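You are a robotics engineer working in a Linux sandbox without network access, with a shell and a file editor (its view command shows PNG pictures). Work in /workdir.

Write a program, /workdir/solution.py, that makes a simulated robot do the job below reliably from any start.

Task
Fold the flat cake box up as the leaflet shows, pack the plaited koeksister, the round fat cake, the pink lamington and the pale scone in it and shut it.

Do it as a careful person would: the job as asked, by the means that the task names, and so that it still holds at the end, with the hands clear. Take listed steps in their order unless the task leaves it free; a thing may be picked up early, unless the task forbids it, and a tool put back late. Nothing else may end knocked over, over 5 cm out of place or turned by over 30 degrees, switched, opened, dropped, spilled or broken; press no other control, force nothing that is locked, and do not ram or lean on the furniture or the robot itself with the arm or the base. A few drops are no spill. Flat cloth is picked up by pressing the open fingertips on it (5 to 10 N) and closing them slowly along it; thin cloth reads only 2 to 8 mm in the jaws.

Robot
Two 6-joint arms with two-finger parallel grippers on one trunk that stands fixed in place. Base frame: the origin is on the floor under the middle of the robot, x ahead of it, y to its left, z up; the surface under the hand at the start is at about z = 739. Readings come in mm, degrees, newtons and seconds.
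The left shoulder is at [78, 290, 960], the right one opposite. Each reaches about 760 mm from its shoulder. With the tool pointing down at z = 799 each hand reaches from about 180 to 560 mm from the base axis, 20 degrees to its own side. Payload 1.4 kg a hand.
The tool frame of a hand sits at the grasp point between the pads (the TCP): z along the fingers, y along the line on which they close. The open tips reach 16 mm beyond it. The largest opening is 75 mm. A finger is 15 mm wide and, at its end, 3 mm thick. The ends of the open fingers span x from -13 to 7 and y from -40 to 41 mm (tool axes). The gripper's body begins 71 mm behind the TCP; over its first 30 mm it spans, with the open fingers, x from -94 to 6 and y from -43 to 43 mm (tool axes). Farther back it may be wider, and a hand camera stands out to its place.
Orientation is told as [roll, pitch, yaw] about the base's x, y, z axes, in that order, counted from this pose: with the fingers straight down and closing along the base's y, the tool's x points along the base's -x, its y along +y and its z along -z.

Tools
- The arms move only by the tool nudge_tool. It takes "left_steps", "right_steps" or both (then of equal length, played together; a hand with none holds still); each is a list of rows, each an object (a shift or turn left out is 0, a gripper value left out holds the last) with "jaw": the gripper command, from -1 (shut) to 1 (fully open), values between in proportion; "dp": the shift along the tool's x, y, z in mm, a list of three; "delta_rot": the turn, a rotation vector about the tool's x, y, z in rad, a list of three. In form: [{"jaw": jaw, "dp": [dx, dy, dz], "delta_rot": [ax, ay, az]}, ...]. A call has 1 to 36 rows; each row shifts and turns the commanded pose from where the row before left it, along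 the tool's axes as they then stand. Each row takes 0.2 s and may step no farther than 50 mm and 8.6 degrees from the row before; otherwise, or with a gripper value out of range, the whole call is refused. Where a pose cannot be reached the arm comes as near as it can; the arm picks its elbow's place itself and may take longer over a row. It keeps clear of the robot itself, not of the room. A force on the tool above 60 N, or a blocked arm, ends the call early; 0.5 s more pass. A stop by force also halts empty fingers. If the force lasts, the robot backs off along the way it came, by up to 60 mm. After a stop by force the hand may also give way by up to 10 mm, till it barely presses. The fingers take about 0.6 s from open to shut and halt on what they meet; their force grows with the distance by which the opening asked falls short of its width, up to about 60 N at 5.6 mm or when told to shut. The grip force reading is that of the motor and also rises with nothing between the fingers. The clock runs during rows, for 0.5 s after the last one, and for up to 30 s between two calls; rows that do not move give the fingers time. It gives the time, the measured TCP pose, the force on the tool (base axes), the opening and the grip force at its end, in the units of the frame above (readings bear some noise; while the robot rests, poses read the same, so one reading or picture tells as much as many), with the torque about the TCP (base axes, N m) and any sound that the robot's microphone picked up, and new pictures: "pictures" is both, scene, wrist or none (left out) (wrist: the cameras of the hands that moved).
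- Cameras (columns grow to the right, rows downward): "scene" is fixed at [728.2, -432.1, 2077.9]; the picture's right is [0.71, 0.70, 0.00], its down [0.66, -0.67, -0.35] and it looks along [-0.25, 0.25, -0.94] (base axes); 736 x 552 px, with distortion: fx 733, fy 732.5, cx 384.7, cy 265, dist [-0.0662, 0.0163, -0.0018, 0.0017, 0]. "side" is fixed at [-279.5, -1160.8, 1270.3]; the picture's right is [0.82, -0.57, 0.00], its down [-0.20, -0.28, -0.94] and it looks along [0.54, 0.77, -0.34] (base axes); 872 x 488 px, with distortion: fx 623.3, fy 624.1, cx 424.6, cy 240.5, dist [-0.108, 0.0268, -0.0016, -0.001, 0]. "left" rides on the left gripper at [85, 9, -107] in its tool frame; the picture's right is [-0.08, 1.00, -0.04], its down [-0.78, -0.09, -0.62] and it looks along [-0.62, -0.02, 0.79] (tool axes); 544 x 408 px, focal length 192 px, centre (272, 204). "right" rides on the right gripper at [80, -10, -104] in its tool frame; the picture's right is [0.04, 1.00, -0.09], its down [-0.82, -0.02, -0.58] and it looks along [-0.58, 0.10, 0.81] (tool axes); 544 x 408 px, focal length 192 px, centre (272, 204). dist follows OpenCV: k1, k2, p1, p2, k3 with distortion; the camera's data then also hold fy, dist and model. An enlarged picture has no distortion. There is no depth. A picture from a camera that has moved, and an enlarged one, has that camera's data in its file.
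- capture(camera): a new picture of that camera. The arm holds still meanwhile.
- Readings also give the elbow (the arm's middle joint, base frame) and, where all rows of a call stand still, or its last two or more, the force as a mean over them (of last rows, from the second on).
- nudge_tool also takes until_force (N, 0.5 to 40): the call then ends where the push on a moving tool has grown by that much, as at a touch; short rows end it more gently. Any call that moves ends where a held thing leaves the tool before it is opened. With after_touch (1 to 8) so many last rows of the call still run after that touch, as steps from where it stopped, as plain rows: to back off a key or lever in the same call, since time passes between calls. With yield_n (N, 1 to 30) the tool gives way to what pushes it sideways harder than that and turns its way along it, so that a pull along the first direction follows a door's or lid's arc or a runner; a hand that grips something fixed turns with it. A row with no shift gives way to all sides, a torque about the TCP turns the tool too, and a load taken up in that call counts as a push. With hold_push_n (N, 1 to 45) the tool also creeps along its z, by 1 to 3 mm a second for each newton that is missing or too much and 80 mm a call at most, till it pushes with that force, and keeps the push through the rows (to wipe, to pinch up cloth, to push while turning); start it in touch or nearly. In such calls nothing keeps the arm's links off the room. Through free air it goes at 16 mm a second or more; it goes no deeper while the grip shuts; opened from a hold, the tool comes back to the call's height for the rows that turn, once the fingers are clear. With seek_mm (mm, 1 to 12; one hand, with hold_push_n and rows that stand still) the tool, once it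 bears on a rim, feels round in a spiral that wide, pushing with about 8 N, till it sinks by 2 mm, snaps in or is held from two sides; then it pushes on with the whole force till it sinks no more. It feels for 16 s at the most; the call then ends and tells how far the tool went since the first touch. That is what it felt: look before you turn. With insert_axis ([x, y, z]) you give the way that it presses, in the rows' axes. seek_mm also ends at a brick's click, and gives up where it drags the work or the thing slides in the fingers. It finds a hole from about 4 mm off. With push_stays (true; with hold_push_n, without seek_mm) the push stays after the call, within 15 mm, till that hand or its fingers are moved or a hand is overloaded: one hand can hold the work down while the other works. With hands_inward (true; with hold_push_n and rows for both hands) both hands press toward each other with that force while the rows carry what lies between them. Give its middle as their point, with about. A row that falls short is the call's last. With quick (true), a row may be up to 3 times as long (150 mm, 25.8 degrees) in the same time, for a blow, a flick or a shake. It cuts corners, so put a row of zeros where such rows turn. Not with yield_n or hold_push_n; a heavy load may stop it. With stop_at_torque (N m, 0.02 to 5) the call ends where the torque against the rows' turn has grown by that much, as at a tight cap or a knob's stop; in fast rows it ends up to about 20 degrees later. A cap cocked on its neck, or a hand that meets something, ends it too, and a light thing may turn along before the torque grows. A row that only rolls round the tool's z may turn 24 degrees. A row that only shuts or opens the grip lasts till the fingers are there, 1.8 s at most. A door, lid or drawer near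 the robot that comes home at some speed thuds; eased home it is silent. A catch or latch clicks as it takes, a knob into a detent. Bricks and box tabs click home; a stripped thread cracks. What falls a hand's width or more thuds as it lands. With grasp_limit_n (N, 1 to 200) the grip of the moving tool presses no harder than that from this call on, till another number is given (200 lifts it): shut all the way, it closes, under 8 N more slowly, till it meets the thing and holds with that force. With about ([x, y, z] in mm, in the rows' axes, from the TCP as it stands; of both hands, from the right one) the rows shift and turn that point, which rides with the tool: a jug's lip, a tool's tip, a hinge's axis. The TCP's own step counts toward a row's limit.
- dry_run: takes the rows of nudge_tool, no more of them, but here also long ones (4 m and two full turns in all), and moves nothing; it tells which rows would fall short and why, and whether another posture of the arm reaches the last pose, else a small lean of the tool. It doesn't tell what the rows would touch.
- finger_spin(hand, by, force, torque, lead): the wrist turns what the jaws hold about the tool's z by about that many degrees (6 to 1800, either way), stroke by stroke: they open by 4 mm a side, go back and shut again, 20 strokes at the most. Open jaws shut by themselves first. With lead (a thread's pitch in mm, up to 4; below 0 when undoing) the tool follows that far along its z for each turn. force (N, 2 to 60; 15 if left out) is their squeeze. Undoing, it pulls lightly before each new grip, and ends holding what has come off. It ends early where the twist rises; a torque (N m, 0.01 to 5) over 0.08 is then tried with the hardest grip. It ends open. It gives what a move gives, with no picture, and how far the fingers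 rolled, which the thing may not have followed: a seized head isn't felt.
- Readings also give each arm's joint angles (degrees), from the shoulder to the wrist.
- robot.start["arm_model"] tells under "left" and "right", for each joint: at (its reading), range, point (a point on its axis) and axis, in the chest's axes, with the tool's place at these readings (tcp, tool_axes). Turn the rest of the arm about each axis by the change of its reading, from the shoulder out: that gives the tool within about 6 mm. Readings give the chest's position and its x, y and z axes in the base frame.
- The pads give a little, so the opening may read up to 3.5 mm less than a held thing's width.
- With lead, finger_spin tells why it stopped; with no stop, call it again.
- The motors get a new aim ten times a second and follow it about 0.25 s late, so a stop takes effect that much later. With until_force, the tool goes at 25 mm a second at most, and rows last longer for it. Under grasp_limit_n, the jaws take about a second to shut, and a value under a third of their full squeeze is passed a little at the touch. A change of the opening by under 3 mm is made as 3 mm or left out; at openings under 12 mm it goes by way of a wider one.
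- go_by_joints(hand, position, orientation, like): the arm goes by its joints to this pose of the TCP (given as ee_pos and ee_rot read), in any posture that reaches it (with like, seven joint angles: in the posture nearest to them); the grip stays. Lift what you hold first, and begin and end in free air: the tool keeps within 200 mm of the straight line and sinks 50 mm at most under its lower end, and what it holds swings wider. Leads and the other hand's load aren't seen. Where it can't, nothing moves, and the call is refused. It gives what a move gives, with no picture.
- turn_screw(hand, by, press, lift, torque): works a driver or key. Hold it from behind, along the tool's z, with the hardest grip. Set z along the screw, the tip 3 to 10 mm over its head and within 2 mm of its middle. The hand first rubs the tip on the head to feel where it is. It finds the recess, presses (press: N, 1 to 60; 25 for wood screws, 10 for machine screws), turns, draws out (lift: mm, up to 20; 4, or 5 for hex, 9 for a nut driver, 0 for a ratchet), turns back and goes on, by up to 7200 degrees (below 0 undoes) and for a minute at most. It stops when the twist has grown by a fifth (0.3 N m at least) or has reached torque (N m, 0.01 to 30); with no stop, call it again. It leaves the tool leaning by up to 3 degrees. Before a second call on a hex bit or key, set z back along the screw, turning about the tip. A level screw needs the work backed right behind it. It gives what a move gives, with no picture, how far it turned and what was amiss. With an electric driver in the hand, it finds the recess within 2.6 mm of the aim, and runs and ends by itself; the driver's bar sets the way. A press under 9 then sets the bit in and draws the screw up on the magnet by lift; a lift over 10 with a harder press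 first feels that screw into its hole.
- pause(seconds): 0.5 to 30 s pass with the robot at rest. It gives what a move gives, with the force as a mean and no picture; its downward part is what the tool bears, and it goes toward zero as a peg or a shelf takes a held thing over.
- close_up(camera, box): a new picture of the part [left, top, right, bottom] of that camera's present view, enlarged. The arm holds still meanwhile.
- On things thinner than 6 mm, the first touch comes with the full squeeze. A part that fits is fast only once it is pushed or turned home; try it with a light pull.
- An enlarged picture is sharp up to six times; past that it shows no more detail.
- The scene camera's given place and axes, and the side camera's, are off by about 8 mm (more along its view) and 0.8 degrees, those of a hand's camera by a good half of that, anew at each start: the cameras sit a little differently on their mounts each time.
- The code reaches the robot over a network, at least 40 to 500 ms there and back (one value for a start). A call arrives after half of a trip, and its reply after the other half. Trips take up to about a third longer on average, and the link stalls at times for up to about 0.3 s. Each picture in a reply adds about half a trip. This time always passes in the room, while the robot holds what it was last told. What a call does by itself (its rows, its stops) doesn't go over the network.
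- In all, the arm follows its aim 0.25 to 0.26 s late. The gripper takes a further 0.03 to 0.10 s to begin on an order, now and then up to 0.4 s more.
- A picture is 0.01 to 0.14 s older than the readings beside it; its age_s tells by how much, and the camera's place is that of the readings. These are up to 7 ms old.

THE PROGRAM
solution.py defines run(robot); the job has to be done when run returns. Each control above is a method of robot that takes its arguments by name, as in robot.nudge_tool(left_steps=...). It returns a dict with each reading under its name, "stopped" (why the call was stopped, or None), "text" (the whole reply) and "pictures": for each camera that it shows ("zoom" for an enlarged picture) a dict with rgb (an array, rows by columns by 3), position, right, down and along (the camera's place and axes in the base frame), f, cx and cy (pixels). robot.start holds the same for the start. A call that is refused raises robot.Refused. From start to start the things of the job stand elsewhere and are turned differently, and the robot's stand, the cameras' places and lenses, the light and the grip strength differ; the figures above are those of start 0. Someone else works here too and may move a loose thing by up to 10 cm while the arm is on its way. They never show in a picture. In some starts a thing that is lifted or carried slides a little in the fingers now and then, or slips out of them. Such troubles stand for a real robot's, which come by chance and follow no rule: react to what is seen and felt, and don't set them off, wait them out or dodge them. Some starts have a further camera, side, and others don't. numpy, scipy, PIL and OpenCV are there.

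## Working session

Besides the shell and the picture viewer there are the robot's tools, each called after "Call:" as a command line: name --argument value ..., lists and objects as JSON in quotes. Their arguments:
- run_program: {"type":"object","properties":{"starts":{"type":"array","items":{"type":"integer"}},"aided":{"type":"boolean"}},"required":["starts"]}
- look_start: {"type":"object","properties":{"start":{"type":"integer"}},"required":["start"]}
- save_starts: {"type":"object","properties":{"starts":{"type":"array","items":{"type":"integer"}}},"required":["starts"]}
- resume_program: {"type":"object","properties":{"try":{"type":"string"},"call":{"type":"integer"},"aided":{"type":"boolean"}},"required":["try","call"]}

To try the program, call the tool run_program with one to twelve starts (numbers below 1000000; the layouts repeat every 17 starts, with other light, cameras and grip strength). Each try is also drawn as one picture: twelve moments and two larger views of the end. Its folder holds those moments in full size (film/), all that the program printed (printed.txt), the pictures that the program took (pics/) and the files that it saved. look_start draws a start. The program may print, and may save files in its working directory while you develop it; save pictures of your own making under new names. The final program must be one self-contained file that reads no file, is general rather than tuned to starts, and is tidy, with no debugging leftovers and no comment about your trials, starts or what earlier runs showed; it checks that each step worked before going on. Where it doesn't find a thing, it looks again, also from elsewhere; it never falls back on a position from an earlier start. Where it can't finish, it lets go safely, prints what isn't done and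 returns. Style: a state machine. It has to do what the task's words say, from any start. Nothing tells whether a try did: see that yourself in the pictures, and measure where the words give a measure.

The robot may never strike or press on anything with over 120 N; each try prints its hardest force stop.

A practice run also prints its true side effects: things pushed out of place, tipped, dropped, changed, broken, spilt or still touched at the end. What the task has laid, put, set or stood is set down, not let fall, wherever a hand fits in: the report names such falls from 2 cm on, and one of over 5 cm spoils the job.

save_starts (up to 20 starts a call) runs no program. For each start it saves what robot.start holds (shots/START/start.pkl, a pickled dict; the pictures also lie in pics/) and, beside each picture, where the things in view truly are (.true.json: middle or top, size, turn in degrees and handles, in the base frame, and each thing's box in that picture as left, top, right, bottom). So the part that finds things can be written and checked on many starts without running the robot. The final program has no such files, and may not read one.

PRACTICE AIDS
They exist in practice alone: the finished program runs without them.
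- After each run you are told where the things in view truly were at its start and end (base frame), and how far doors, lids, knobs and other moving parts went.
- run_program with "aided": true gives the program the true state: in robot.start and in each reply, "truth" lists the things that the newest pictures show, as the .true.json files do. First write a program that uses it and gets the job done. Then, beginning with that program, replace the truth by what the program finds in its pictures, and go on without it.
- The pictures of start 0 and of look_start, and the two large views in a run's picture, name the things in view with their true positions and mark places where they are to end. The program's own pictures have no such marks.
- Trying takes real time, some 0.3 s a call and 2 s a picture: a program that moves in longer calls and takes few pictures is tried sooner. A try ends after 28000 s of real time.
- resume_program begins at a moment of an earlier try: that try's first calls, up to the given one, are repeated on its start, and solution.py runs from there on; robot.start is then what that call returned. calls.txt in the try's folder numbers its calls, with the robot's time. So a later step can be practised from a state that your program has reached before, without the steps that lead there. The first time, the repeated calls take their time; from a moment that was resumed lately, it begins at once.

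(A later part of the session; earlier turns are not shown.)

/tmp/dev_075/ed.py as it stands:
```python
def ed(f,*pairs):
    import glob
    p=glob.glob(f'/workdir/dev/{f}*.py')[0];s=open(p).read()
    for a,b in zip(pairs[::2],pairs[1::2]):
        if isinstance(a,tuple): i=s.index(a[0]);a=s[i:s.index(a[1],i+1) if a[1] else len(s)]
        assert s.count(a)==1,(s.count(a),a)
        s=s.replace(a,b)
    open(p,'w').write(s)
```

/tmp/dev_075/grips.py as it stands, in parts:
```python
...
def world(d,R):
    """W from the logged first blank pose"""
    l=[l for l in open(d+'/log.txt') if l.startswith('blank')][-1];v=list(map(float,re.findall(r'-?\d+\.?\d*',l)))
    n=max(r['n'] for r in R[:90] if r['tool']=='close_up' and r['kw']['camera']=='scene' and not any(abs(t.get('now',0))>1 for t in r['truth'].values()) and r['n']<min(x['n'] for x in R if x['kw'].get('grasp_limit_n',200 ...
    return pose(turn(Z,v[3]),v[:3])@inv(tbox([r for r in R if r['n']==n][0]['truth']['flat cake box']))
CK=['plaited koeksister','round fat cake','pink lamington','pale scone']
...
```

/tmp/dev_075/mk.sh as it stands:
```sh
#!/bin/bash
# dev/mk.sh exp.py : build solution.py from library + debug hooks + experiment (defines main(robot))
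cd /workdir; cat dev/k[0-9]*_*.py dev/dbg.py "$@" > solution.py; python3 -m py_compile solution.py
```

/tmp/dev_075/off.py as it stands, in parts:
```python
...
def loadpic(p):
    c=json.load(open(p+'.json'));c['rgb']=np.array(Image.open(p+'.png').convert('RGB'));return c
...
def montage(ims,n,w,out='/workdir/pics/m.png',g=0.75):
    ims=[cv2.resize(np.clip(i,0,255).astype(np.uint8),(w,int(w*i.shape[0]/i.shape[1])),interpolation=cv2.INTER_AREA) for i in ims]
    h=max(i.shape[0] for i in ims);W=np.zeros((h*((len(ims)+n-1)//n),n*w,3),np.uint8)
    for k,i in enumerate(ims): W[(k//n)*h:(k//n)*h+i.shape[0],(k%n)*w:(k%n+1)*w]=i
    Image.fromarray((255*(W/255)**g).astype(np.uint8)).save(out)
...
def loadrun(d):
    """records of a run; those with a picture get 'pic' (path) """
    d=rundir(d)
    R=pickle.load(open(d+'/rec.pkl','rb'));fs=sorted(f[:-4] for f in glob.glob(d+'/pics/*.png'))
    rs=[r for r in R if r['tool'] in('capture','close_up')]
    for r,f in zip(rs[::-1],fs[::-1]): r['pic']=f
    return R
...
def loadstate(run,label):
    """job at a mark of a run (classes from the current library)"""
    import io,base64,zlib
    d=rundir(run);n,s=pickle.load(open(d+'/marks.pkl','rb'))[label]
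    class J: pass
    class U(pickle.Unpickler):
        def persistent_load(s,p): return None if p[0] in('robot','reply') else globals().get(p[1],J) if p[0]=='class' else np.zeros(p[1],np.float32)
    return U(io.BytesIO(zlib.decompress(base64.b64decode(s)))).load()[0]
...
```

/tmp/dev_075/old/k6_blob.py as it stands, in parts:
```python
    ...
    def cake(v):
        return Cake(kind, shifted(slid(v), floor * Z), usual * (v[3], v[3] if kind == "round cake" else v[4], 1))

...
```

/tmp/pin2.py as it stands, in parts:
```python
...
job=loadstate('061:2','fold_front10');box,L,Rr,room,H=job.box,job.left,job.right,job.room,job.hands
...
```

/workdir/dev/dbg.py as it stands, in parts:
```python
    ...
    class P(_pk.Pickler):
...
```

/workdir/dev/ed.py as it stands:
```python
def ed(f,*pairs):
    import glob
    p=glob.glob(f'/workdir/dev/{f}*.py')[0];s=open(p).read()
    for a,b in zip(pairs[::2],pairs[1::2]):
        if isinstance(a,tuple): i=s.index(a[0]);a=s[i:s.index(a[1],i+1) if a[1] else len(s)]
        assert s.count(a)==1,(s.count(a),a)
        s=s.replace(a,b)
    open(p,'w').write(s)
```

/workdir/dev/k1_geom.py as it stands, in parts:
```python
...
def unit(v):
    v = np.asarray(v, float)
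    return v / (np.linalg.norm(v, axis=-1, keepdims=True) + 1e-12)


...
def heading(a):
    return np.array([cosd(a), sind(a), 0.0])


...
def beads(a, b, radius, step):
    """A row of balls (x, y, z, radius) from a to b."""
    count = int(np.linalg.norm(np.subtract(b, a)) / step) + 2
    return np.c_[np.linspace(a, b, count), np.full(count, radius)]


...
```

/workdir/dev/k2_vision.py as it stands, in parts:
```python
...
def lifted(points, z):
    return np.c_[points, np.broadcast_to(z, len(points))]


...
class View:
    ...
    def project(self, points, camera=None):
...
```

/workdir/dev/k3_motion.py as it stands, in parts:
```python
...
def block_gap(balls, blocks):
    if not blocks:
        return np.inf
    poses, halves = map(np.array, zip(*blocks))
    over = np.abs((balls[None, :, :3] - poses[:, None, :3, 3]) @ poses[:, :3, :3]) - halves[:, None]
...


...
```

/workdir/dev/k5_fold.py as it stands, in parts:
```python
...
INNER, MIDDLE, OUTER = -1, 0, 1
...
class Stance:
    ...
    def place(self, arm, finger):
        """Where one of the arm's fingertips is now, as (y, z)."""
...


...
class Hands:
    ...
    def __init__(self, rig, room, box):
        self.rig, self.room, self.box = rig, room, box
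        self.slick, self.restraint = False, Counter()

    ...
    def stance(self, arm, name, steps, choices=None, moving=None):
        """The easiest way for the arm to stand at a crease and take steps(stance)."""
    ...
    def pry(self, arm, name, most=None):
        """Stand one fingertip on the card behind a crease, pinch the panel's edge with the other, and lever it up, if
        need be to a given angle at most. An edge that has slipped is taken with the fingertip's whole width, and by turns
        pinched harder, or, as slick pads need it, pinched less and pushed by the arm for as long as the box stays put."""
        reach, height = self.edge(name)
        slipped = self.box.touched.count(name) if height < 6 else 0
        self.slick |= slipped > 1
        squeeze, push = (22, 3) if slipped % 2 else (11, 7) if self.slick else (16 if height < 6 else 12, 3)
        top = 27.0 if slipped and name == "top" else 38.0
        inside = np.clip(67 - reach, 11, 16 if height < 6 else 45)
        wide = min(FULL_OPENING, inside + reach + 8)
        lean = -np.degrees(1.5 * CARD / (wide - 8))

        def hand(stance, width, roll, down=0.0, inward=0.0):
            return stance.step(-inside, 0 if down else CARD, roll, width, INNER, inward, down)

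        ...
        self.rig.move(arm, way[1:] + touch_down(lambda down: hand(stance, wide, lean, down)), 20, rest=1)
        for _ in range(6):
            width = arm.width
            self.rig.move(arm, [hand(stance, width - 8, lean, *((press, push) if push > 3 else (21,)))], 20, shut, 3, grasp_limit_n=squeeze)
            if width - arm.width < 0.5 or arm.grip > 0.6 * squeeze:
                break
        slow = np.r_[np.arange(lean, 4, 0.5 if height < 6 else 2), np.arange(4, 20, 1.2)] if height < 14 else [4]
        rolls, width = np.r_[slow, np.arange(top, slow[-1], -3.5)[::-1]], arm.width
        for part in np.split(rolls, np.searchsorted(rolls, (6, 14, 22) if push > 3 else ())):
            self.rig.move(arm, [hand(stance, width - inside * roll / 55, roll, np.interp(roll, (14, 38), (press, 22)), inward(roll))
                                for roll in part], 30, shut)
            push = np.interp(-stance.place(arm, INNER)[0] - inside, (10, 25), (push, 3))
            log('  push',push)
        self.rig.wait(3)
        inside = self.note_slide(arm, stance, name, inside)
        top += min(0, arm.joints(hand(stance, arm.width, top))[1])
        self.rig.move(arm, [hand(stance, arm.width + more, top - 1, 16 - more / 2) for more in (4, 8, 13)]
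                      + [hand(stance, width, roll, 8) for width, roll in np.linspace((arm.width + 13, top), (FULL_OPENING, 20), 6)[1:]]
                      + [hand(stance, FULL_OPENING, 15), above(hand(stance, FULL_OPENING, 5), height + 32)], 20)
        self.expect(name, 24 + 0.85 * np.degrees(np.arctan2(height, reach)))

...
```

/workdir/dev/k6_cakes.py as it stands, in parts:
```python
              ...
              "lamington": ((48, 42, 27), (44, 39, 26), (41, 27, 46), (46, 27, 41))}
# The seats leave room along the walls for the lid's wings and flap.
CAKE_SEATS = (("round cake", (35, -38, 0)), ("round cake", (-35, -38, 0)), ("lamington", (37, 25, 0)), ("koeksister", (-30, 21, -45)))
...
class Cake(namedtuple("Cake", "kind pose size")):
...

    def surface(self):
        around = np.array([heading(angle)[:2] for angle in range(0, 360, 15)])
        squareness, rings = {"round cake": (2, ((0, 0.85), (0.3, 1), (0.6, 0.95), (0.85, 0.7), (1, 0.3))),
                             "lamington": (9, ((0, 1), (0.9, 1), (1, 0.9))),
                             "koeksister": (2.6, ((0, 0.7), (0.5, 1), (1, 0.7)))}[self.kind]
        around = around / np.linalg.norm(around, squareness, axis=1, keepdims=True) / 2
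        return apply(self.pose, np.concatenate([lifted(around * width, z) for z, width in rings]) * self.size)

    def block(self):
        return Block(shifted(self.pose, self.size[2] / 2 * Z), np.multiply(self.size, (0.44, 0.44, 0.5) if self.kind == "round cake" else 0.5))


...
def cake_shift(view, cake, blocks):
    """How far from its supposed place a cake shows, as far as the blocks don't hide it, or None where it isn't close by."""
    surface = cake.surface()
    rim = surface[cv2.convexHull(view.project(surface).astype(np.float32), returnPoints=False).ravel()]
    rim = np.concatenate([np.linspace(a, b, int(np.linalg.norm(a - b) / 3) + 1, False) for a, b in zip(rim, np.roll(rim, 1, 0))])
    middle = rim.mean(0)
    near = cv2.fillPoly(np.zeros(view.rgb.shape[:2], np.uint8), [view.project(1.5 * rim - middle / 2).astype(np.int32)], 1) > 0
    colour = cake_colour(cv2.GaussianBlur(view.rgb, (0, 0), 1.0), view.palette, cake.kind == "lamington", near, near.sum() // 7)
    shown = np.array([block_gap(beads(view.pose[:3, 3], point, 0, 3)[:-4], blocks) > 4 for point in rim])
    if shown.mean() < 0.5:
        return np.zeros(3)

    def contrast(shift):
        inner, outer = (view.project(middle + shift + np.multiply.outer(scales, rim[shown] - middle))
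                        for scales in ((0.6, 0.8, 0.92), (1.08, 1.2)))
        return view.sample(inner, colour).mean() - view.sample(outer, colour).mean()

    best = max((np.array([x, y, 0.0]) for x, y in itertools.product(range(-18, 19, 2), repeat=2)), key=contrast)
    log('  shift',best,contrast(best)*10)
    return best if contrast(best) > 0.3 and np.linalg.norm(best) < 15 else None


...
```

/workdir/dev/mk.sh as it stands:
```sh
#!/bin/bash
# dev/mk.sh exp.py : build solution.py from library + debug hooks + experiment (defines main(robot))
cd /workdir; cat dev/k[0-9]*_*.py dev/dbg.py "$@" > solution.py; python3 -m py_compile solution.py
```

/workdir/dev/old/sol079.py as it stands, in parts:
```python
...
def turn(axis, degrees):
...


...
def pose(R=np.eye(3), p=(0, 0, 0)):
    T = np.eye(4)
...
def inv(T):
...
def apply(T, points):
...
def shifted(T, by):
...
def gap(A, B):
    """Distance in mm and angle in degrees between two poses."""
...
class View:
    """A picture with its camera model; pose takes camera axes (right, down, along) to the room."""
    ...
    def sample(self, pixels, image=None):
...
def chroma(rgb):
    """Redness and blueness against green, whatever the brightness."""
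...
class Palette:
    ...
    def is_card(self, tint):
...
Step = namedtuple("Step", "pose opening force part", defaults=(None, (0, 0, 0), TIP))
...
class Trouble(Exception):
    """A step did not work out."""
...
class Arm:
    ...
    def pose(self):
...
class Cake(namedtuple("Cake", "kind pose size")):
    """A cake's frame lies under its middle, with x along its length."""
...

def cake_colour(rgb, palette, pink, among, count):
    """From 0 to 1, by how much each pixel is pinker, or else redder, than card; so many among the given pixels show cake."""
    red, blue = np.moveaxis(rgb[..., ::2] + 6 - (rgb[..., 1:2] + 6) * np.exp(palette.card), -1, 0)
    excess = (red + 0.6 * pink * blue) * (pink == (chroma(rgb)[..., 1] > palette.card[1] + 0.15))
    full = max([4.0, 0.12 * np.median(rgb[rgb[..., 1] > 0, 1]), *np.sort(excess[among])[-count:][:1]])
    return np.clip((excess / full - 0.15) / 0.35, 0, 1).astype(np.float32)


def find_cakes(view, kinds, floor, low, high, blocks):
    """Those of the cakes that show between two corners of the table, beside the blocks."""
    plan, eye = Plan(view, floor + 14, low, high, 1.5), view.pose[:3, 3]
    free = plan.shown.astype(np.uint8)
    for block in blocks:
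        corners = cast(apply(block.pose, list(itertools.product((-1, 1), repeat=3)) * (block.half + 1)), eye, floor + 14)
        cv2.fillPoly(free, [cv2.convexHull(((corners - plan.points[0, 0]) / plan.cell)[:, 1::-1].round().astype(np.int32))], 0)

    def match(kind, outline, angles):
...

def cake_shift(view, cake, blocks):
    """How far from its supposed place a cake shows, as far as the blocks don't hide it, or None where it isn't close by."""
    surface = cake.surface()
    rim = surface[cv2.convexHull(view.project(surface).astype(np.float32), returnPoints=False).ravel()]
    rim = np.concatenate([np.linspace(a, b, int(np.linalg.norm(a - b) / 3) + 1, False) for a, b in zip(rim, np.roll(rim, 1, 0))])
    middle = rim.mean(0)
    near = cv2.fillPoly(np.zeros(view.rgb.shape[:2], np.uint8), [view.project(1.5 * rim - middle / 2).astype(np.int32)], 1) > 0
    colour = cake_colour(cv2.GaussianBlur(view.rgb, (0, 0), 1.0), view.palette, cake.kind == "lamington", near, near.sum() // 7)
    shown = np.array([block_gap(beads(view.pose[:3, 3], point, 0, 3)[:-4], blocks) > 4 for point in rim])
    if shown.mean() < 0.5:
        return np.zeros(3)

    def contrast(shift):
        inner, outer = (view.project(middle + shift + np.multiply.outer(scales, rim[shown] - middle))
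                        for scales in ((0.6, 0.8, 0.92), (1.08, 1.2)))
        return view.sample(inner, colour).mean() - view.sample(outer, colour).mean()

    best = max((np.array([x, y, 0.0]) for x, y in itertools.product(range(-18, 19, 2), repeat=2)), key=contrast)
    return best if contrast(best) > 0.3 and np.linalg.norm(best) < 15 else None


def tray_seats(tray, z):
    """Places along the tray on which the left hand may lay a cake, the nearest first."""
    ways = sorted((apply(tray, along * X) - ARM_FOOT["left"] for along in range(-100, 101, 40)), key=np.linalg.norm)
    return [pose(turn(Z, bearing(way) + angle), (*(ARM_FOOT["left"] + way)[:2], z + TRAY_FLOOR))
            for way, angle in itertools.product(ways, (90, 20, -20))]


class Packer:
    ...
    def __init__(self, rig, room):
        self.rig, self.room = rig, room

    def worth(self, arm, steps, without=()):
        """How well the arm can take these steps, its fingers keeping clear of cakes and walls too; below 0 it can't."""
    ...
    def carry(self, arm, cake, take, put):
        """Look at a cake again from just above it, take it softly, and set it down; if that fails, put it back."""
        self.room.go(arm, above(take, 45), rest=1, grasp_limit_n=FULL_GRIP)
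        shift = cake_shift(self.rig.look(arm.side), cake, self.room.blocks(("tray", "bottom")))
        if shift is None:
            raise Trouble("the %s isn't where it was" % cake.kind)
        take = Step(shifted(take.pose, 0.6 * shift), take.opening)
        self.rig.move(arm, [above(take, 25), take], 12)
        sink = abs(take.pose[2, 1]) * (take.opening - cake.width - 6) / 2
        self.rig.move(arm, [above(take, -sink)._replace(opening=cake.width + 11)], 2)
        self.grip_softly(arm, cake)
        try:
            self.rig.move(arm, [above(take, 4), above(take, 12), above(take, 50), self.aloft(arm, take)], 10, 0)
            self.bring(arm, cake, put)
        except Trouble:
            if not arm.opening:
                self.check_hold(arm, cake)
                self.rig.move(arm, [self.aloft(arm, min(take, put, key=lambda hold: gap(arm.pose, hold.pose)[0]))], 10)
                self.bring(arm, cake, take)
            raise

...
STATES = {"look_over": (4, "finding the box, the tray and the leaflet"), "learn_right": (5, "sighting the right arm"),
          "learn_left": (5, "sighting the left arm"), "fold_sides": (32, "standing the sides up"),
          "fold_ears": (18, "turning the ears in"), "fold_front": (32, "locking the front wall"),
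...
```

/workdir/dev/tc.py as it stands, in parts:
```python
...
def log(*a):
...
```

```bash
cd /workdir; python3 - <<'E'
exec(open('dev/ed.py').read())
ed('k5','(6, 14, 22) if push > 3 else ()','(0, 6) if push > 3 else ()',
'(11, 7) if self.slick','(11, self.push) if self.slick',
'self.slick, self.restraint = False, Counter()','self.slick, self.push, self.restraint = False, 7.0, Counter()',
'''            push = np.interp(-stance.place(arm, INNER)[0] - inside, (10, 25), (push, 3))
            log('  push',push)
''','''            if push > 3 and -stance.place(arm, INNER)[0] > inside + 16:
                push, self.push = 3, (push + 3) / 2
                log('  push',self.push)
''')
E
grep -n "def chroma" -A32 dev/k2_vision.py; cat dev/tc.py | cut -c1-200; cat dev/mkcakes.py | cut -c1-200; grep -ho "shift \[.*\] [0-9.]*" runs/076*/log.txt | awk '{printf "%s ",$NF}'
```

```text
167:def chroma(rgb):
168-    """Redness and blueness against green, whatever the brightness."""
169-    logs = np.log(np.asarray(rgb, np.float32) + 6.0)
170-    return np.stack([logs[..., 0] - logs[..., 1], logs[..., 2] - logs[..., 1]], -1)
171-
172-
173-class Palette:
174-    """The chroma of the card and the redness of the green table, as one camera shows them."""
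175-
176-    def __init__(self, card, table):
177-        self.card, self.table = np.asarray(card), table
178-
179-    @classmethod
180-    def of_blank(cls, view, camera):
181-        """From a picture of the flat blank, whose camera is roughly posed in the box frame."""
182-        inner, outer = (view.project(lifted(RIM + out * RIM_NORMALS, CARD), camera) for out in (-30, 20))
183-        inner, outer = (chroma(view.sample(pixels))[view.shows(pixels)] for pixels in (inner, outer))
184-        if min(len(inner), len(outer)) < 20:
185-            raise Trouble("the flat box is out of view")
186-        warmth = inner[:, 0] - inner[:, 1]
187-        card = np.median(inner[warmth >= np.percentile(warmth, 80) - 0.1], 0)
188-        return cls(card, min(np.percentile(outer[:, 0], 30), card[0] - 0.24))
189-
190-    def is_table(self, tint):
191-        return tint[..., 0] < (self.table + self.card[0] - 0.12) / 2
192-
193-    def is_card(self, tint):
194-        warmth, own = tint[..., 0] - tint[..., 1], self.card[0] - self.card[1]
195-        return (warmth > max(0.55 * own, own - 0.18)) & (tint[..., 0] > self.card[0] - 0.14)
196-
197-
198-class Plan:
199-    """A picture laid onto the level z, rows along x and columns along y."""
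"""cake finder test"""
import os;os.environ['OMP_NUM_THREADS']=os.environ['OPENBLAS_NUM_THREADS']='1'
exec(open('/workdir/dev/off.py').read());cv2.setNumThreads(1)
S=pickle.load(open('/workdir/dev/cakes.pkl','rb'));SC=[]
def log(*a):
    if len(a)==4 and a[0]=='  ': SC.append(a[3]/10)
def one(L):
    SC.clear();v=View(loadpic(L['pic']),Palette(*L['pal']));v.pose=L['pose'];b=box_of(L['box']);P=np.array([c[1] for c in L['cakes']]+[b.pose[:3,3]])
    got=find_cakes(v,[k for k,_ in CAKE_SEATS],b.pose[2,3]+CARD,P.min(0)-200,P.max(0)+200,[x for k,x in b.blocks().items() if k!='bottom']);out=[]
    for kind,c,yaw,tilt,size in L['cakes']:
        m=[(np.linalg.norm((g.pose[:3,3]-c)[:2]),g,s) for g,s in zip(got,SC) if g.kind==kind];inb=(np.abs(apply(inv(b.pose),c))<80).all()
        if not m: out.append((kind,inb,99,0,0,tilt,(0,0)));continue
        d,g,s=min(m,key=lambda x:x[0]);per={'round cake':1e-9,'lamington':90,'koeksister':180}[kind]
        out.append((kind,inb,d,abs((bearing(g.pose[:,0])-yaw+per/2)%per-per/2),s,tilt,(g.pose[:3,3]-c)[:2]))
        if (g.size[2]>35)!=(45<tilt<135): print("STANDING?",L["run"],L["n"],g.size,tilt)
    return out
if __name__=='__main__':
    import multiprocessing as mp
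    with mp.Pool(2) as p: R=p.map(one,S)
    for L,o in zip(S,R):
        bad=[f'{k[0]}{"B" if i else ""} d{d:.0f} a{a:.0f} s{s:.2f} t{t}' for k,i,d,a,s,t,_ in o if d>7 or a>12 or s<0.45]
        if bad: print(L['run'],L['n'],*bad)
    for kind in CAKE_SIZES:
        for inb in(0,1):
            A=np.array([(*x[2:5],*x[6]) for o in R for x in o if x[0]==kind and x[1]==inb and x[2]<30]);print(kind,inb,len(A),'d',np.percentile(A[:,0],(50,90,100)),'a',np.percentile(A[:,1],(50,90,100)
"""test set of scene/hand views with true cakes -> dev/cakes.pkl"""
exec(open('/workdir/dev/off.py').read())
CK={'plaited koeksister':'koeksister','round fat cake':'round cake','pink lamington':'lamington','pale scone':'round cake'}
SHORT={'front wall':'front','wall top':'top','inner wall':'inner','back wall':'back','lid':'lid','lid flap':'flap','right side':'near side','left side':'far side','right front ear':'near front ear','l
S=[]
for run in sys.argv[1:]:
  for d in sorted(glob.glob(f'/workdir/runs/{run}_start*')):
    if not os.path.exists(d+'/rec.pkl'): continue
    R=pickle.load(open(d+'/rec.pkl','rb'));fs=sorted(f[:-4] for f in glob.glob(d+'/pics/*.png'));P=[r for r in R if r['tool'] in('capture','close_up')]
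    for r,f in zip(P[::-1],fs[::-1]): r['pic']=f
    whole,view=View(loadpic(P[0]['pic'])),View(loadpic(P[1]['pic']));view.pose=whole.pose
    camera=fit_camera_to_blank(view,inv(search_blank(whole,TABLE_Z)[0])@view.pose);seen=view.pose@inv(camera)
    B=pose(turn(Z,bearing(seen[:,0])),(*seen[:2,3],(2*TABLE_Z+seen[2,3])/3));W=B@inv(tbox(P[1]['truth']['flat cake box']));pal=Palette.of_blank(view,camera);n=0
    for i,r in enumerate(R[:-1]):
        if r['tool']=='close_up' and r['kw']['camera']=='scene' and i>200 and R[i+1]['kw'].get('camera')!='right' and r['truth'].get('flat cake box lid flap',{}).get('now',0)>45 and r['truth'].get('fl
            folds={v:r['truth'].get('flat cake box '+k,{'now':0})['now'] for k,v in SHORT.items()};folds['back']=max(folds['back'],26)
            S.append(dict(run=d[14:],n=r['n'],pic=r['pic'],pose=B@camera,pal=(pal.card,pal.table),box=(W@tbox(r['truth']['flat cake box']),folds),
              cakes=[(v,apply(W,r['truth'][k]['centre']),r['truth'][k]['yaw']+bearing(W[:,0]),r['truth'][k].get('tilt',0),np.array(r['truth'][k]['size'])) for k,v in CK.items()]));n+=1
    print(d[14:],n,pal.card,end='; ')
pickle.dump(S,open('/workdir/dev/cakes.pkl','wb'))
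7.4790025 9.537002 9.574937 8.835258 8.42778 9.661845 9.324552 9.394899 7.7967224 8.129834 9.133909 7.562096 7.242731 8.722639 9.25794 9.2148285 9.586298 0.31155407 9.138042 7.2049384 8.501729 9.242736 7.613371 9.495965 8.288662 9.079359 8.741152 8.901804 8.45254 8.818922 7.823451 9.60671 8.614164 7.6242743 7.621536 8.581725 8.327242 9.141013 8.435596 6.464798 7.8769197 8.881137 5.559833 
```

```bash
cd /workdir; python3 - <<'E'
exec(open('dev/ed.py').read())
ed('k6',('def cake_colour','def find_cakes'),'''def cake_colour(rgb, palette, pink, among, count):
    """From 0 to 1, by how much each pixel is pinker, or else redder, than card; so many among the given pixels show cake."""
    red, blue = np.moveaxis(rgb[..., ::2] + 6 - (rgb[..., 1:2] + 6) * np.exp(palette.card), -1, 0)
    excess = (red + 0.6 * pink * blue) * (pink == (chroma(rgb)[..., 1] > palette.card[1] + 0.15))
    full = max([4.0, 0.12 * np.median(rgb[rgb[..., 1] > 0, 1]), *np.sort(excess[among])[-count:][:1]])
    return np.clip((excess / full - 0.15) / 0.35, 0, 1).astype(np.float32)


''',
'''or None where it isn't close by."""''','''or None where it isn't close by.

    The scone's pale sides have the colour of card, so on the tray that colour may tell the outline better."""''',
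('    colour = cake_colour(cv2.Gauss','    shown = np.array([block_gap'),'''    rgb = cv2.GaussianBlur(view.rgb, (0, 0), 1.0)
    colours = [cake_colour(rgb, view.palette, cake.kind == "lamington", near, near.sum() // 7)]
    colours += [np.maximum(colours[0], view.palette.is_card(chroma(rgb)))] * (cake.kind == "round cake")
''',
'        return view.sample(inner, colour).mean() - view.sample(outer, colour).mean()','        return max(view.sample(inner, colour).mean() - view.sample(outer, colour).mean() for colour in colours)',
'''        self.rig, self.room = rig, room
''','''        self.rig, self.room = rig, room
        self.missed = []
''',
'''        if shift is None:
            raise Trouble("the %s isn't where it was" % cake.kind)
        take = Step(shifted(take.pose, 0.6 * shift), take.opening)
''','''        if shift is not None:
            take = Step(shifted(take.pose, 0.6 * shift), take.opening)
        elif sum(gap(cake.pose, place)[0] < 5 for place in self.missed) < 2:
            self.missed.append(cake.pose)
            raise Trouble("the %s isn't where it was" % cake.kind)
''',
'''take it softly, and set it down; if that fails, put it back."""''','''take it softly, and set it down; if that fails, put it back.

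        Where the hand's camera keeps missing a cake that the scene camera keeps showing at one place, the latter counts."""''')
E
cat > dev/tshift.py <<'E'
__name__='x'
exec(open('/workdir/dev/grips.py').read())
KIND={'plaited koeksister':'koeksister','round fat cake':'round cake','pink lamington':'lamington','pale scone':'round cake'}
O=[]
def log(*a): O.append(a)
src=open('/workdir/dev/old/sol079.py').read();new=cake_shift;exec(src[src.index('def cake_shift'):src.index('def tray_seats')]);old=cake_shift
def both(v,c):
    s=''
    for f in(old,new): f(v,c,[]);s+=f" {O[-1][1][0]:.0f},{O[-1][1][1]:.0f}/{O[-1][2]:.0f}"
    return s
for d in sorted(glob.glob('/workdir/runs/07[46]_start*')):
    R=loadrun(d[14:]);W=world(d,R);job=loadstate(d[14:],'learn_left');out=[]
    for i,r in enumerate(R):
        if r['kw'].get('grasp_limit_n')==3:
            r=R[i-3];h=r['kw']['camera'];a=r['arms'][h];k=min(CK,key=lambda k:np.linalg.norm(apply(inv(R[i]['arms'][h]['pose'])@W,r['truth'][k]['centre'])))
            if KIND[k]!='round cake': continue
            v=View(loadpic(r['pic']),job.rig.cameras[h].palette);v.pose=a['pose']@a['mount'];t=r['truth'][k]
            out.append(k[0]+both(v,Cake(KIND[k],W@pose(turn(Z,t['yaw']),np.array(t['centre'])-t['size'][2]/2*Z),t['size'])))
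    print(d[14:],' | '.join(out))
v=View(loadpic('/workdir/runs/079_start205/pics/656_left'),job.rig.cameras['left'].palette);print(both(v,Cake('round cake',pose(p=(610,46,752)),(52,52,27))))
E
python3 dev/tshift.py
```

```text
Traceback (most recent call last):
  File "/workdir/dev/tshift.py", line 18, in <module>
    out.append(k[0]+both(v,Cake(KIND[k],W@pose(turn(Z,t['yaw']),np.array(t['centre'])-t['size'][2]/2*Z),t['size'])))
                    ~~~~^^^^^^^^^^^^^^^^^^^^^^^^^^^^^^^^^^^^^^^^^^^^^^^^^^^^^^^^^^^^^^^^^^^^^^^^^^^^^^^^^^^^^^^^^^^
  File "/workdir/dev/tshift.py", line 9, in both
    for f in(old,new): f(v,c,[]);s+=f" {O[-1][1][0]:.0f},{O[-1][1][1]:.0f}/{O[-1][2]:.0f}"
                                        ~^^^^
IndexError: list index out of range
```

```bash
cd /workdir; python3 - <<'E'
s=open('dev/tshift.py').read()
s=s.replace("exec(src[src.index('def cake_shift'):src.index('def tray_seats')])","exec(src[src.index('def cake_shift'):src.index('def tray_seats')].replace('    return best if','    log(0,best,contrast(best)*10)\\n    return best if'))")
open('dev/tshift.py','w').write(s)
E
python3 dev/tshift.py
```

```text
074_start10 r 2,0/8 2,0/8 | p 6,-2/8 6,-2/8
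074_start1020 p 6,-4/8 6,-4/8 | r 2,-2/7 2,6/7
074_start14 r -2,-2/8 -2,-2/8 | p 0,-4/9 0,-4/9
074_start15 p 4,-4/7 4,-4/7 | r 0,-2/9 0,-2/9
074_start16 p 2,-4/8 2,-4/8 | r 2,2/9 2,2/9
074_start3 p 4,0/8 4,0/8 | r 6,0/8 6,0/8
074_start4321 p 4,-6/8 4,-6/8 | r 6,0/8 6,0/8 | r 4,0/8 4,0/8
074_start55555 
074_start6 r -2,2/9 -2,2/9 | p 2,-2/8 2,-2/8
074_start7 r 2,-4/9 2,-4/9 | p 12,0/8 12,0/8 | p 6,-2/7 6,-2/7
076_start102 p 8,-6/8 8,-6/8 | r 2,0/9 2,0/9
076_start104 p 2,-6/8 2,-6/8 | r 0,-2/8 0,0/10
076_start105 p 4,-6/7 4,-6/7 | r 2,-4/8 2,-4/8
076_start106 p 10,-6/7 10,-6/7 | r 6,0/9 6,0/9
076_start108 r 0,0/9 0,0/9 | p 2,-2/8 2,-2/8
076_start110 r 0,2/9 0,2/9 | p 2,-6/8 2,-6/8
076_start111 r 0,0/9 0,0/9 | p -2,-4/9 -2,-4/9
076_start112 r 4,-2/8 4,-2/8 | p 10,-4/8 10,-4/8
076_start113 p 10,-10/7 10,-10/7 | p 8,-10/7 8,-10/7 | p 6,-12/8 6,-12/8 | r 4,-2/9 4,-2/9
076_start115 r 4,-4/7 2,0/8 | p 4,-4/7 4,-4/7
 -2,6/6 -6,10/8
```

```bash
cd /workdir; cat > /tmp/t3.py <<'E'
__name__='x'
exec(open('/workdir/dev/grips.py').read())
O=[]
def log(*a): O.append(a)
PROF={'old':((0, 0.85), (0.3, 1), (0.6, 0.95), (0.85, 0.7), (1, 0.3)),'bun':((0,.6),(.25,.93),(.5,1),(.8,.85),(1,.4)),'drum':((0,.95),(.1,1),(.85,.97),(1,.8))}
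class C2(Cake):
    def surface(s):
        a=np.array([heading(x)[:2] for x in range(0,360,15)])/2
        return apply(s.pose,np.concatenate([lifted(a*w,z) for z,w in PROF[prof]])*s.size)
res={};ims=[]
for d in sorted(glob.glob('/workdir/runs/07[46]_start*')):
    R=loadrun(d[14:]);W=world(d,R);job=loadstate(d[14:],'learn_left');out=[]
    for i,r in enumerate(R):
        if r['kw'].get('grasp_limit_n')==3:
            r=R[i-3];h=r['kw']['camera'];a=r['arms'][h];k=min(CK,key=lambda k:np.linalg.norm(apply(inv(R[i]['arms'][h]['pose'])@W,r['truth'][k]['centre'])))
            if k[:2] not in('ro','pa'): continue
            v=View(loadpic(r['pic']),job.rig.cameras[h].palette);v.pose=a['pose']@a['mount'];t=r['truth'][k]
            c=C2('round cake',W@pose(turn(Z,t['yaw']),np.array(t['centre'])-t['size'][2]/2*Z),(51,51,27));f=unit((c.pose[:3,3]-v.pose[:3,3])*(1,1,0));row=[]
            for prof in PROF: cake_shift(v,c,[]);row+=[O[-1][1]@f,O[-1][2]]
            res.setdefault(k,[]).append(row)
            if len(res[k])%4==1:
                prof='drum' if k[0]=='p' else 'bun';im=np.ascontiguousarray(v.rgb).astype(np.uint8);P=v.project(c.surface());cv2.polylines(im,[cv2.convexHull(P.round().astype(np.int32))],True,(0,255,0));x,y=P.mean(0).astype(int);ims.append(im[max(0,y-60):y+60,x-60:x+60])
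for k,A in res.items():
    A=np.array(A);print(k,A.mean(0),A.std(0),'drum wins',(A[:,5]>A[:,3]).mean());b=np.where(A[:,5]>A[:,3],A[:,4],A[:,2]);print(b.mean(),b.std())
montage(ims,6,150)
E
python3 /tmp/t3.py
```

```text
round fat cake [ 1.35  8.46 -1.87  8.65 -0.64  6.93] [2.44 0.99 2.19 0.74 5.51 0.61] drum wins 0.05
-1.9555226754277737 2.2461037885641826
pale scone [ 5.99  7.92  3.88  7.43 -0.37  8.3 ] [5.26 0.71 7.   0.55 3.9  0.66] drum wins 0.8181818181818182
-0.5726741923893189 4.0811682241505185
```

View /workdir/pics/m.png

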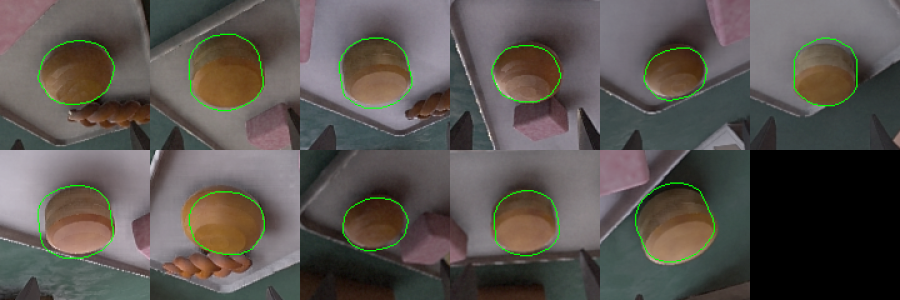

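```bash
cd /workdir; python3 - <<'E'
exec(open('dev/ed.py').read())
ed('k6','# The seats leave room','''# Widths at several heights, both as shares of the whole; the round cakes are the fat cake, a dome, and the scone, a drum.
CAKE_PROFILES = {"round cake": (((0, 0.85), (0.3, 1), (0.6, 0.95), (0.85, 0.7), (1, 0.3)), ((0, 0.95), (0.1, 1), (0.85, 0.97), (1, 0.8))),
                 "lamington": (((0, 1), (0.9, 1), (1, 0.9)),), "koeksister": (((0, 0.7), (0.5, 1), (1, 0.7)),)}
CAKE_SQUARENESS = {"round cake": 2, "lamington": 9, "koeksister": 2.6}
# The seats leave room''',
('    def surface(self):','    def block(self)'),'''    def surface(self, profile=0):
        around = np.array([heading(angle)[:2] for angle in range(0, 360, 15)])
        around = around / np.linalg.norm(around, CAKE_SQUARENESS[self.kind], axis=1, keepdims=True) / 2
        rings = [lifted(around * width, z) for z, width in CAKE_PROFILES[self.kind][profile]]
        return apply(self.pose, np.concatenate(rings) * self.size)

    def silhouette(self, view, profile):
        """Points along the edge that the cake shows in a picture."""
        surface = self.surface(profile)
        rim = surface[cv2.convexHull(view.project(surface).astype(np.float32), returnPoints=False).ravel()]
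        return np.concatenate([np.linspace(a, b, int(np.linalg.norm(a - b) / 3) + 1, False) for a, b in zip(rim, np.roll(rim, 1, 0))])

''',
('    surface = cake.surface()\n    rim = ','def tray_seats'),'''    rims = [cake.silhouette(view, profile) for profile in range(len(CAKE_PROFILES[cake.kind]))]
    middle = cake.block().pose[:3, 3]
    near = cv2.fillPoly(np.zeros(view.rgb.shape[:2], np.uint8), [view.project(1.5 * rims[0] - middle / 2).astype(np.int32)], 1) > 0
    rgb = cv2.GaussianBlur(view.rgb, (0, 0), 1.0)
    colours = [cake_colour(rgb, view.palette, cake.kind == "lamington", near, near.sum() // 7)]
    colours += [np.maximum(colours[0], view.palette.is_card(chroma(rgb)))] * (cake.kind == "round cake")
    shown = [np.array([block_gap(beads(view.pose[:3, 3], point, 0, 3)[:-4], blocks) > 4 for point in rim]) for rim in rims]
    if shown[0].mean() < 0.5:
        return np.zeros(3)

    def contrast(shift, k):
        inner, outer = (view.project(middle + shift + np.multiply.outer(scales, rims[k][shown[k]] - middle))
                        for scales in ((0.6, 0.8, 0.92), (1.08, 1.2)))
        return max(view.sample(inner, colour).mean() - view.sample(outer, colour).mean() for colour in colours) + 0.05 * k

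    score, *best = max((contrast((x, y, 0), k), x, y, 0)
                       for x, y in itertools.product(range(-18, 19, 2), repeat=2) for k in range(len(rims)))
    log('  shift',best,score*10)
    return np.array(best) if score > 0.35 and np.linalg.norm(best) < 15 else None


''')
E
python3 dev/tshift.py | sed 's/ [-0-9]*,[-0-9]*\/[0-9]* \([-0-9]\)/ \1/g' | tr '\n' ';'; dev/mk.sh dev/x5.py
```

```text
074_start10 r 2,0/8 | p 0,2/9;074_start1020 p 2,0/9 | r 2,8/8;074_start14 r -2,-2/8 | p -4,0/9;074_start15 p -4,0/9 | r 0,-2/9;074_start16 p 0,2/10 | r 2,2/9;074_start3 p 2,4/9 | r 4,0/8;074_start4321 p 2,2/9 | r 6,0/8 | r 4,0/8;074_start55555 ;074_start6 r -2,2/9 | p -2,4/9;074_start7 r 2,-4/9 | p 4,0/10 | p 0,0/9;076_start102 p 2,2/10 | r 2,0/9;076_start104 p 2,0/10 | r 0,0/10;076_start105 p 2,0/9 | r 2,-4/9;076_start106 p 2,0/9 | r 6,0/9;076_start108 r 0,0/9 | p -4,4/9;076_start110 r 0,2/9 | p -2,0/9;076_start111 r 0,0/9 | p -2,2/9;076_start112 r 4,-2/8 | p 2,0/9;076_start113 p 4,-2/9 | p 4,-4/8 | p 2,-4/10 | r 4,-2/9;076_start115 r 2,0/8 | p 0,2/9; -6,10/8;
```

Call:
run_program --starts '[205,210,211,212,213,214,215,216,221,222]' --aided true

```text
start 205: the program ran to its end; ended at 1512 s after 648 calls; force stops 0; side effects: none; picture: runs/082_start205/film.png
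truly, at the start (base frame, mm): flat cake box middle [426.0, -342.0, 749.0], turned -172.0 degrees; plaited koeksister middle [651.0, 99.0, 761.0], turned -180.0 degrees; flat cake box inside top [427.0, -344.0, 751.0], turned -172.0 degrees; round fat cake middle [747.0, -108.0, 766.0], turned -147.0 degrees; pink lamington middle [719.0, -52.0, 766.0], turned -142.0 degrees; pale scone middle [674.0, 20.0, 766.0], turned 75.0 degrees; flat cake box right front ear middle [301.0, -251.0, 749.0], turned to -0.0 degrees (shut 90.0, open 0.0); flat cake box inner wall middle [404.0, -179.0, 749.0], turned to -0.0 degrees (shut 90.0, open 0.0); flat cake box wall top middle [408.0, -207.0, 749.0], turned to -0.0 degrees (shut 90.0, open 0.0); flat cake box front wall middle [412.0, -236.0, 749.0], turned to -0.0 degrees (shut 90.0, open 0.0); flat cake box right side middle [315.0, -357.0, 749.0], turned to 0.0 degrees (shut 90.0, open 0.0); flat cake box left front ear middle [523.0, -220.0, 749.0], turned to -0.0 degrees (shut 90.0, open 0.0); flat cake box right back ear middle [330.0, -463.0, 749.0], turned to 0.0 degrees (shut 90.0, open 0.0); flat cake box left side middle [538.0, -327.0, 749.0], turned to 0.0 degrees (shut 90.0, open 0.0); flat cake box back wall middle [441.0, -448.0, 749.0], turned to -0.0 degrees (shut 90.0, open 0.0)
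truly, at the end (base frame, mm): flat cake box middle [389.0, -124.0, 749.0], turned -178.0 degrees; plaited koeksister middle [356.0, -106.0, 760.0], turned 136.0 degrees; flat cake box inside top [389.0, -125.0, 751.0], turned -178.0 degrees; round fat cake middle [350.0, -166.0, 765.0], turned -106.0 degrees; pink lamington middle [425.0, -97.0, 765.0], turned -179.0 degrees; pale scone middle [421.0, -156.0, 765.0], turned 29.0 degrees; flat cake box right back ear middle [333.0, -204.0, 775.0], turned to 89.5 degrees (shut 90.0, open 0.0); flat cake box right lid wing middle [307.0, -130.0, 779.0], turned to 91.6 degrees (shut 90.0, open 0.0); flat cake box right side middle [302.0, -126.0, 775.0], turned to 89.8 degrees (shut 90.0, open 0.0); flat cake box lid middle [389.0, -131.0, 799.0], turned to 93.4 degrees (shut 90.0, open 0.0); flat cake box back wall middle [391.0, -206.0, 775.0], turned to 87.6 degrees (shut 90.0, open 0.0); flat cake box right front ear middle [329.0, -47.0, 775.0], turned to 89.6 degrees (shut 90.0, open 0.0); flat cake box wall top middle [386.0, -45.0, 800.0], turned to 93.3 degrees (shut 90.0, open 0.0); flat cake box front wall middle [386.0, -42.0, 775.0], turned to 89.5 degrees (shut 90.0, open 0.0); flat cake box left back ear middle [448.0, -200.0, 774.0], turned to 89.5 degrees (shut 90.0, open 0.0); flat cake box lid flap middle [386.0, -54.0, 776.0], turned to 86.3 degrees (shut 90.0, open 0.0)
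truly, parts that move: flat cake box right front ear turns from 90 (shut) to 0 (open) degrees: -0 at the start, -75.5 to 157.3 on the way, 89.6 at the end; flat cake box inner wall turns from 90 (shut) to 0 (open) degrees: -0 at the start, -0 to 133.1 on the way, 85.9 at the end; flat cake box wall top turns from 90 (shut) to 0 (open) degrees: -0 at the start, -0.9 to 94.9 on the way, 93.3 at the end; flat cake box front wall turns from 90 (shut) to 0 (open) degrees: -0 at the start, -0.6 to 90.6 on the way, 89.5 at the end; flat cake box right side turns from 90 (shut) to 0 (open) degrees: 0 at the start, 0 to 160.1 on the way, 89.8 at the end; flat cake box left front ear turns from 90 (shut) to 0 (open) degrees: -0 at the start, -75.8 to 157.2 on the way, 89.6 at the end; flat cake box right back ear turns from 90 (shut) to 0 (open) degrees: 0 at the start, -75.5 to 157.5 on the way, 89.5 at the end; flat cake box left side turns from 90 (shut) to 0 (open) degrees: 0 at the start, 0 to 160.2 on the way, 91.5 at the end
Trouble in folding the lid's wings: the right hand can't get at the near wing
The box is folded, packed and shut.

start 210: the program ran to its end; ended at 1901 s after 832 calls; force stops 0; side effects: none; picture: runs/082_start210/film.png
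truly, at the start (base frame, mm): flat cake box middle [411.0, -185.0, 751.0], turned 176.0 degrees; plaited koeksister middle [770.0, 264.0, 763.0], turned -70.0 degrees; flat cake box inside top [411.0, -186.0, 752.0], turned 176.0 degrees; round fat cake middle [636.0, 118.0, 767.0], turned -33.0 degrees; pink lamington middle [656.0, 190.0, 766.0], turned -139.0 degrees; pale scone middle [703.0, 241.0, 766.0], turned 69.0 degrees; flat cake box right front ear middle [307.0, -69.0, 751.0], turned to -0.0 degrees (shut 90.0, open 0.0); flat cake box right side middle [299.0, -176.0, 751.0], turned to -0.0 degrees (shut 90.0, open 0.0); flat cake box front wall middle [419.0, -78.0, 751.0], turned to -0.0 degrees (shut 90.0, open 0.0); flat cake box wall top middle [421.0, -49.0, 751.0], turned to -0.0 degrees (shut 90.0, open 0.0); flat cake box inner wall middle [423.0, -20.0, 751.0], turned to -0.0 degrees (shut 90.0, open 0.0); flat cake box right back ear middle [291.0, -283.0, 751.0], turned to 0.0 degrees (shut 90.0, open 0.0); flat cake box left front ear middle [531.0, -86.0, 751.0], turned to -0.0 degrees (shut 90.0, open 0.0); flat cake box back wall middle [403.0, -291.0, 751.0], turned to -0.0 degrees (shut 90.0, open 0.0); flat cake box left side middle [523.0, -193.0, 751.0], turned to 0.0 degrees (shut 90.0, open 0.0); flat cake box left back ear middle [515.0, -299.0, 751.0], turned to 0.0 degrees (shut 90.0, open 0.0)
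truly, at the end (base frame, mm): flat cake box middle [401.0, -96.0, 751.0], turned 169.0 degrees; plaited koeksister middle [371.0, -69.0, 762.0], turned 124.0 degrees; flat cake box inside top [400.0, -97.0, 752.0], turned 169.0 degrees; round fat cake middle [435.0, -141.0, 765.0], turned -135.0 degrees; pink lamington middle [443.0, -88.0, 765.0], turned 81.0 degrees; pale scone middle [354.0, -131.0, 765.0], turned 3.0 degrees; flat cake box right lid wing middle [293.0, -209.0, 868.0], turned to 81.6 degrees (shut 90.0, open 0.0); flat cake box lid flap middle [370.0, -259.0, 944.0], turned to 63.6 degrees (shut 90.0, open 0.0); flat cake box lid middle [373.0, -241.0, 858.0], turned to 20.2 degrees (shut 90.0, open 0.0); flat cake box right back ear middle [329.0, -160.0, 776.0], turned to 92.7 degrees (shut 90.0, open 0.0); flat cake box back wall middle [382.0, -193.0, 769.0], turned to 45.8 degrees (shut 90.0, open 0.0); flat cake box left lid wing middle [454.0, -240.0, 869.0], turned to 98.0 degrees (shut 90.0, open 0.0); flat cake box right side middle [316.0, -80.0, 777.0], turned to 90.4 degrees (shut 90.0, open 0.0); flat cake box left back ear middle [443.0, -183.0, 777.0], turned to 90.3 degrees (shut 90.0, open 0.0); flat cake box right front ear middle [359.0, -8.0, 776.0], turned to 89.6 degrees (shut 90.0, open 0.0); flat cake box wall top middle [415.0, -18.0, 803.0], turned to 78.9 degrees (shut 90.0, open 0.0)
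truly, parts that move: flat cake box right front ear turns from 90 (shut) to 0 (open) degrees: -0 at the start, -78.8 to 157.3 on the way, 89.6 at the end; flat cake box right side turns from 90 (shut) to 0 (open) degrees: -0 at the start, -0 to 162.8 on the way, 90.4 at the end; flat cake box front wall turns from 90 (shut) to 0 (open) degrees: -0 at the start, -2.3 to 90.6 on the way, 89.6 at the end; flat cake box wall top turns from 90 (shut) to 0 (open) degrees: -0 at the start, -0.8 to 80.7 on the way, 78.9 at the end; flat cake box inner wall turns from 90 (shut) to 0 (open) degrees: -0 at the start, -0 to 137.2 on the way, 100.2 at the end; flat cake box right back ear turns from 90 (shut) to 0 (open) degrees: 0 at the start, -78.8 to 157.6 on the way, 92.7 at the end; flat cake box left front ear turns from 90 (shut) to 0 (open) degrees: -0 at the start, -57.6 to 156.7 on the way, 89.6 at the end; flat cake box back wall turns from 90 (shut) to 0 (open) degrees: -0 at the start, -0.7 to 90.7 on the way, 45.8 at the end
Trouble in packing the cakes: the round cake isn't in the fingers
Trouble in packing the cakes: the round cake isn't where it was
Trouble in shutting the lid: something holds the right hand back
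Trouble in shutting the lid: something holds the right hand back
Trouble in shutting the lid: something holds the right hand back
Trouble in shutting the lid: something holds the right hand back
Trouble in shutting the lid: something holds the right hand back
Not done: shutting the lid; seating the lid

start 211: the program ran to its end; ended at 1652 s after 663 calls; force stops 0; side effects: none; picture: runs/082_start211/film.png
truly, at the start (base frame, mm): flat cake box middle [411.0, -175.0, 743.0], turned -171.0 degrees; plaited koeksister middle [565.0, 146.0, 755.0], turned 133.0 degrees; flat cake box inside top [411.0, -177.0, 744.0], turned -171.0 degrees; round fat cake middle [622.0, 191.0, 759.0], turned 60.0 degrees; pink lamington middle [650.0, 273.0, 759.0], turned 62.0 degrees; pale scone middle [704.0, 330.0, 759.0], turned 31.0 degrees; flat cake box right front ear middle [283.0, -87.0, 743.0], turned to -0.0 degrees (shut 90.0, open 0.0); flat cake box front wall middle [394.0, -70.0, 743.0], turned to -0.0 degrees (shut 90.0, open 0.0); flat cake box wall top middle [389.0, -41.0, 743.0], turned to -0.0 degrees (shut 90.0, open 0.0); flat cake box right side middle [300.0, -193.0, 743.0], turned to 0.0 degrees (shut 90.0, open 0.0); flat cake box inner wall middle [385.0, -13.0, 743.0], turned to 0.0 degrees (shut 90.0, open 0.0); flat cake box left front ear middle [504.0, -51.0, 743.0], turned to -0.0 degrees (shut 90.0, open 0.0); flat cake box right back ear middle [318.0, -299.0, 743.0], turned to 0.0 degrees (shut 90.0, open 0.0); flat cake box left side middle [522.0, -157.0, 743.0], turned to 0.0 degrees (shut 90.0, open 0.0); flat cake box back wall middle [428.0, -281.0, 743.0], turned to -0.0 degrees (shut 90.0, open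 0.0); flat cake box left back ear middle [539.0, -263.0, 743.0], turned to 0.0 degrees (shut 90.0, open 0.0)
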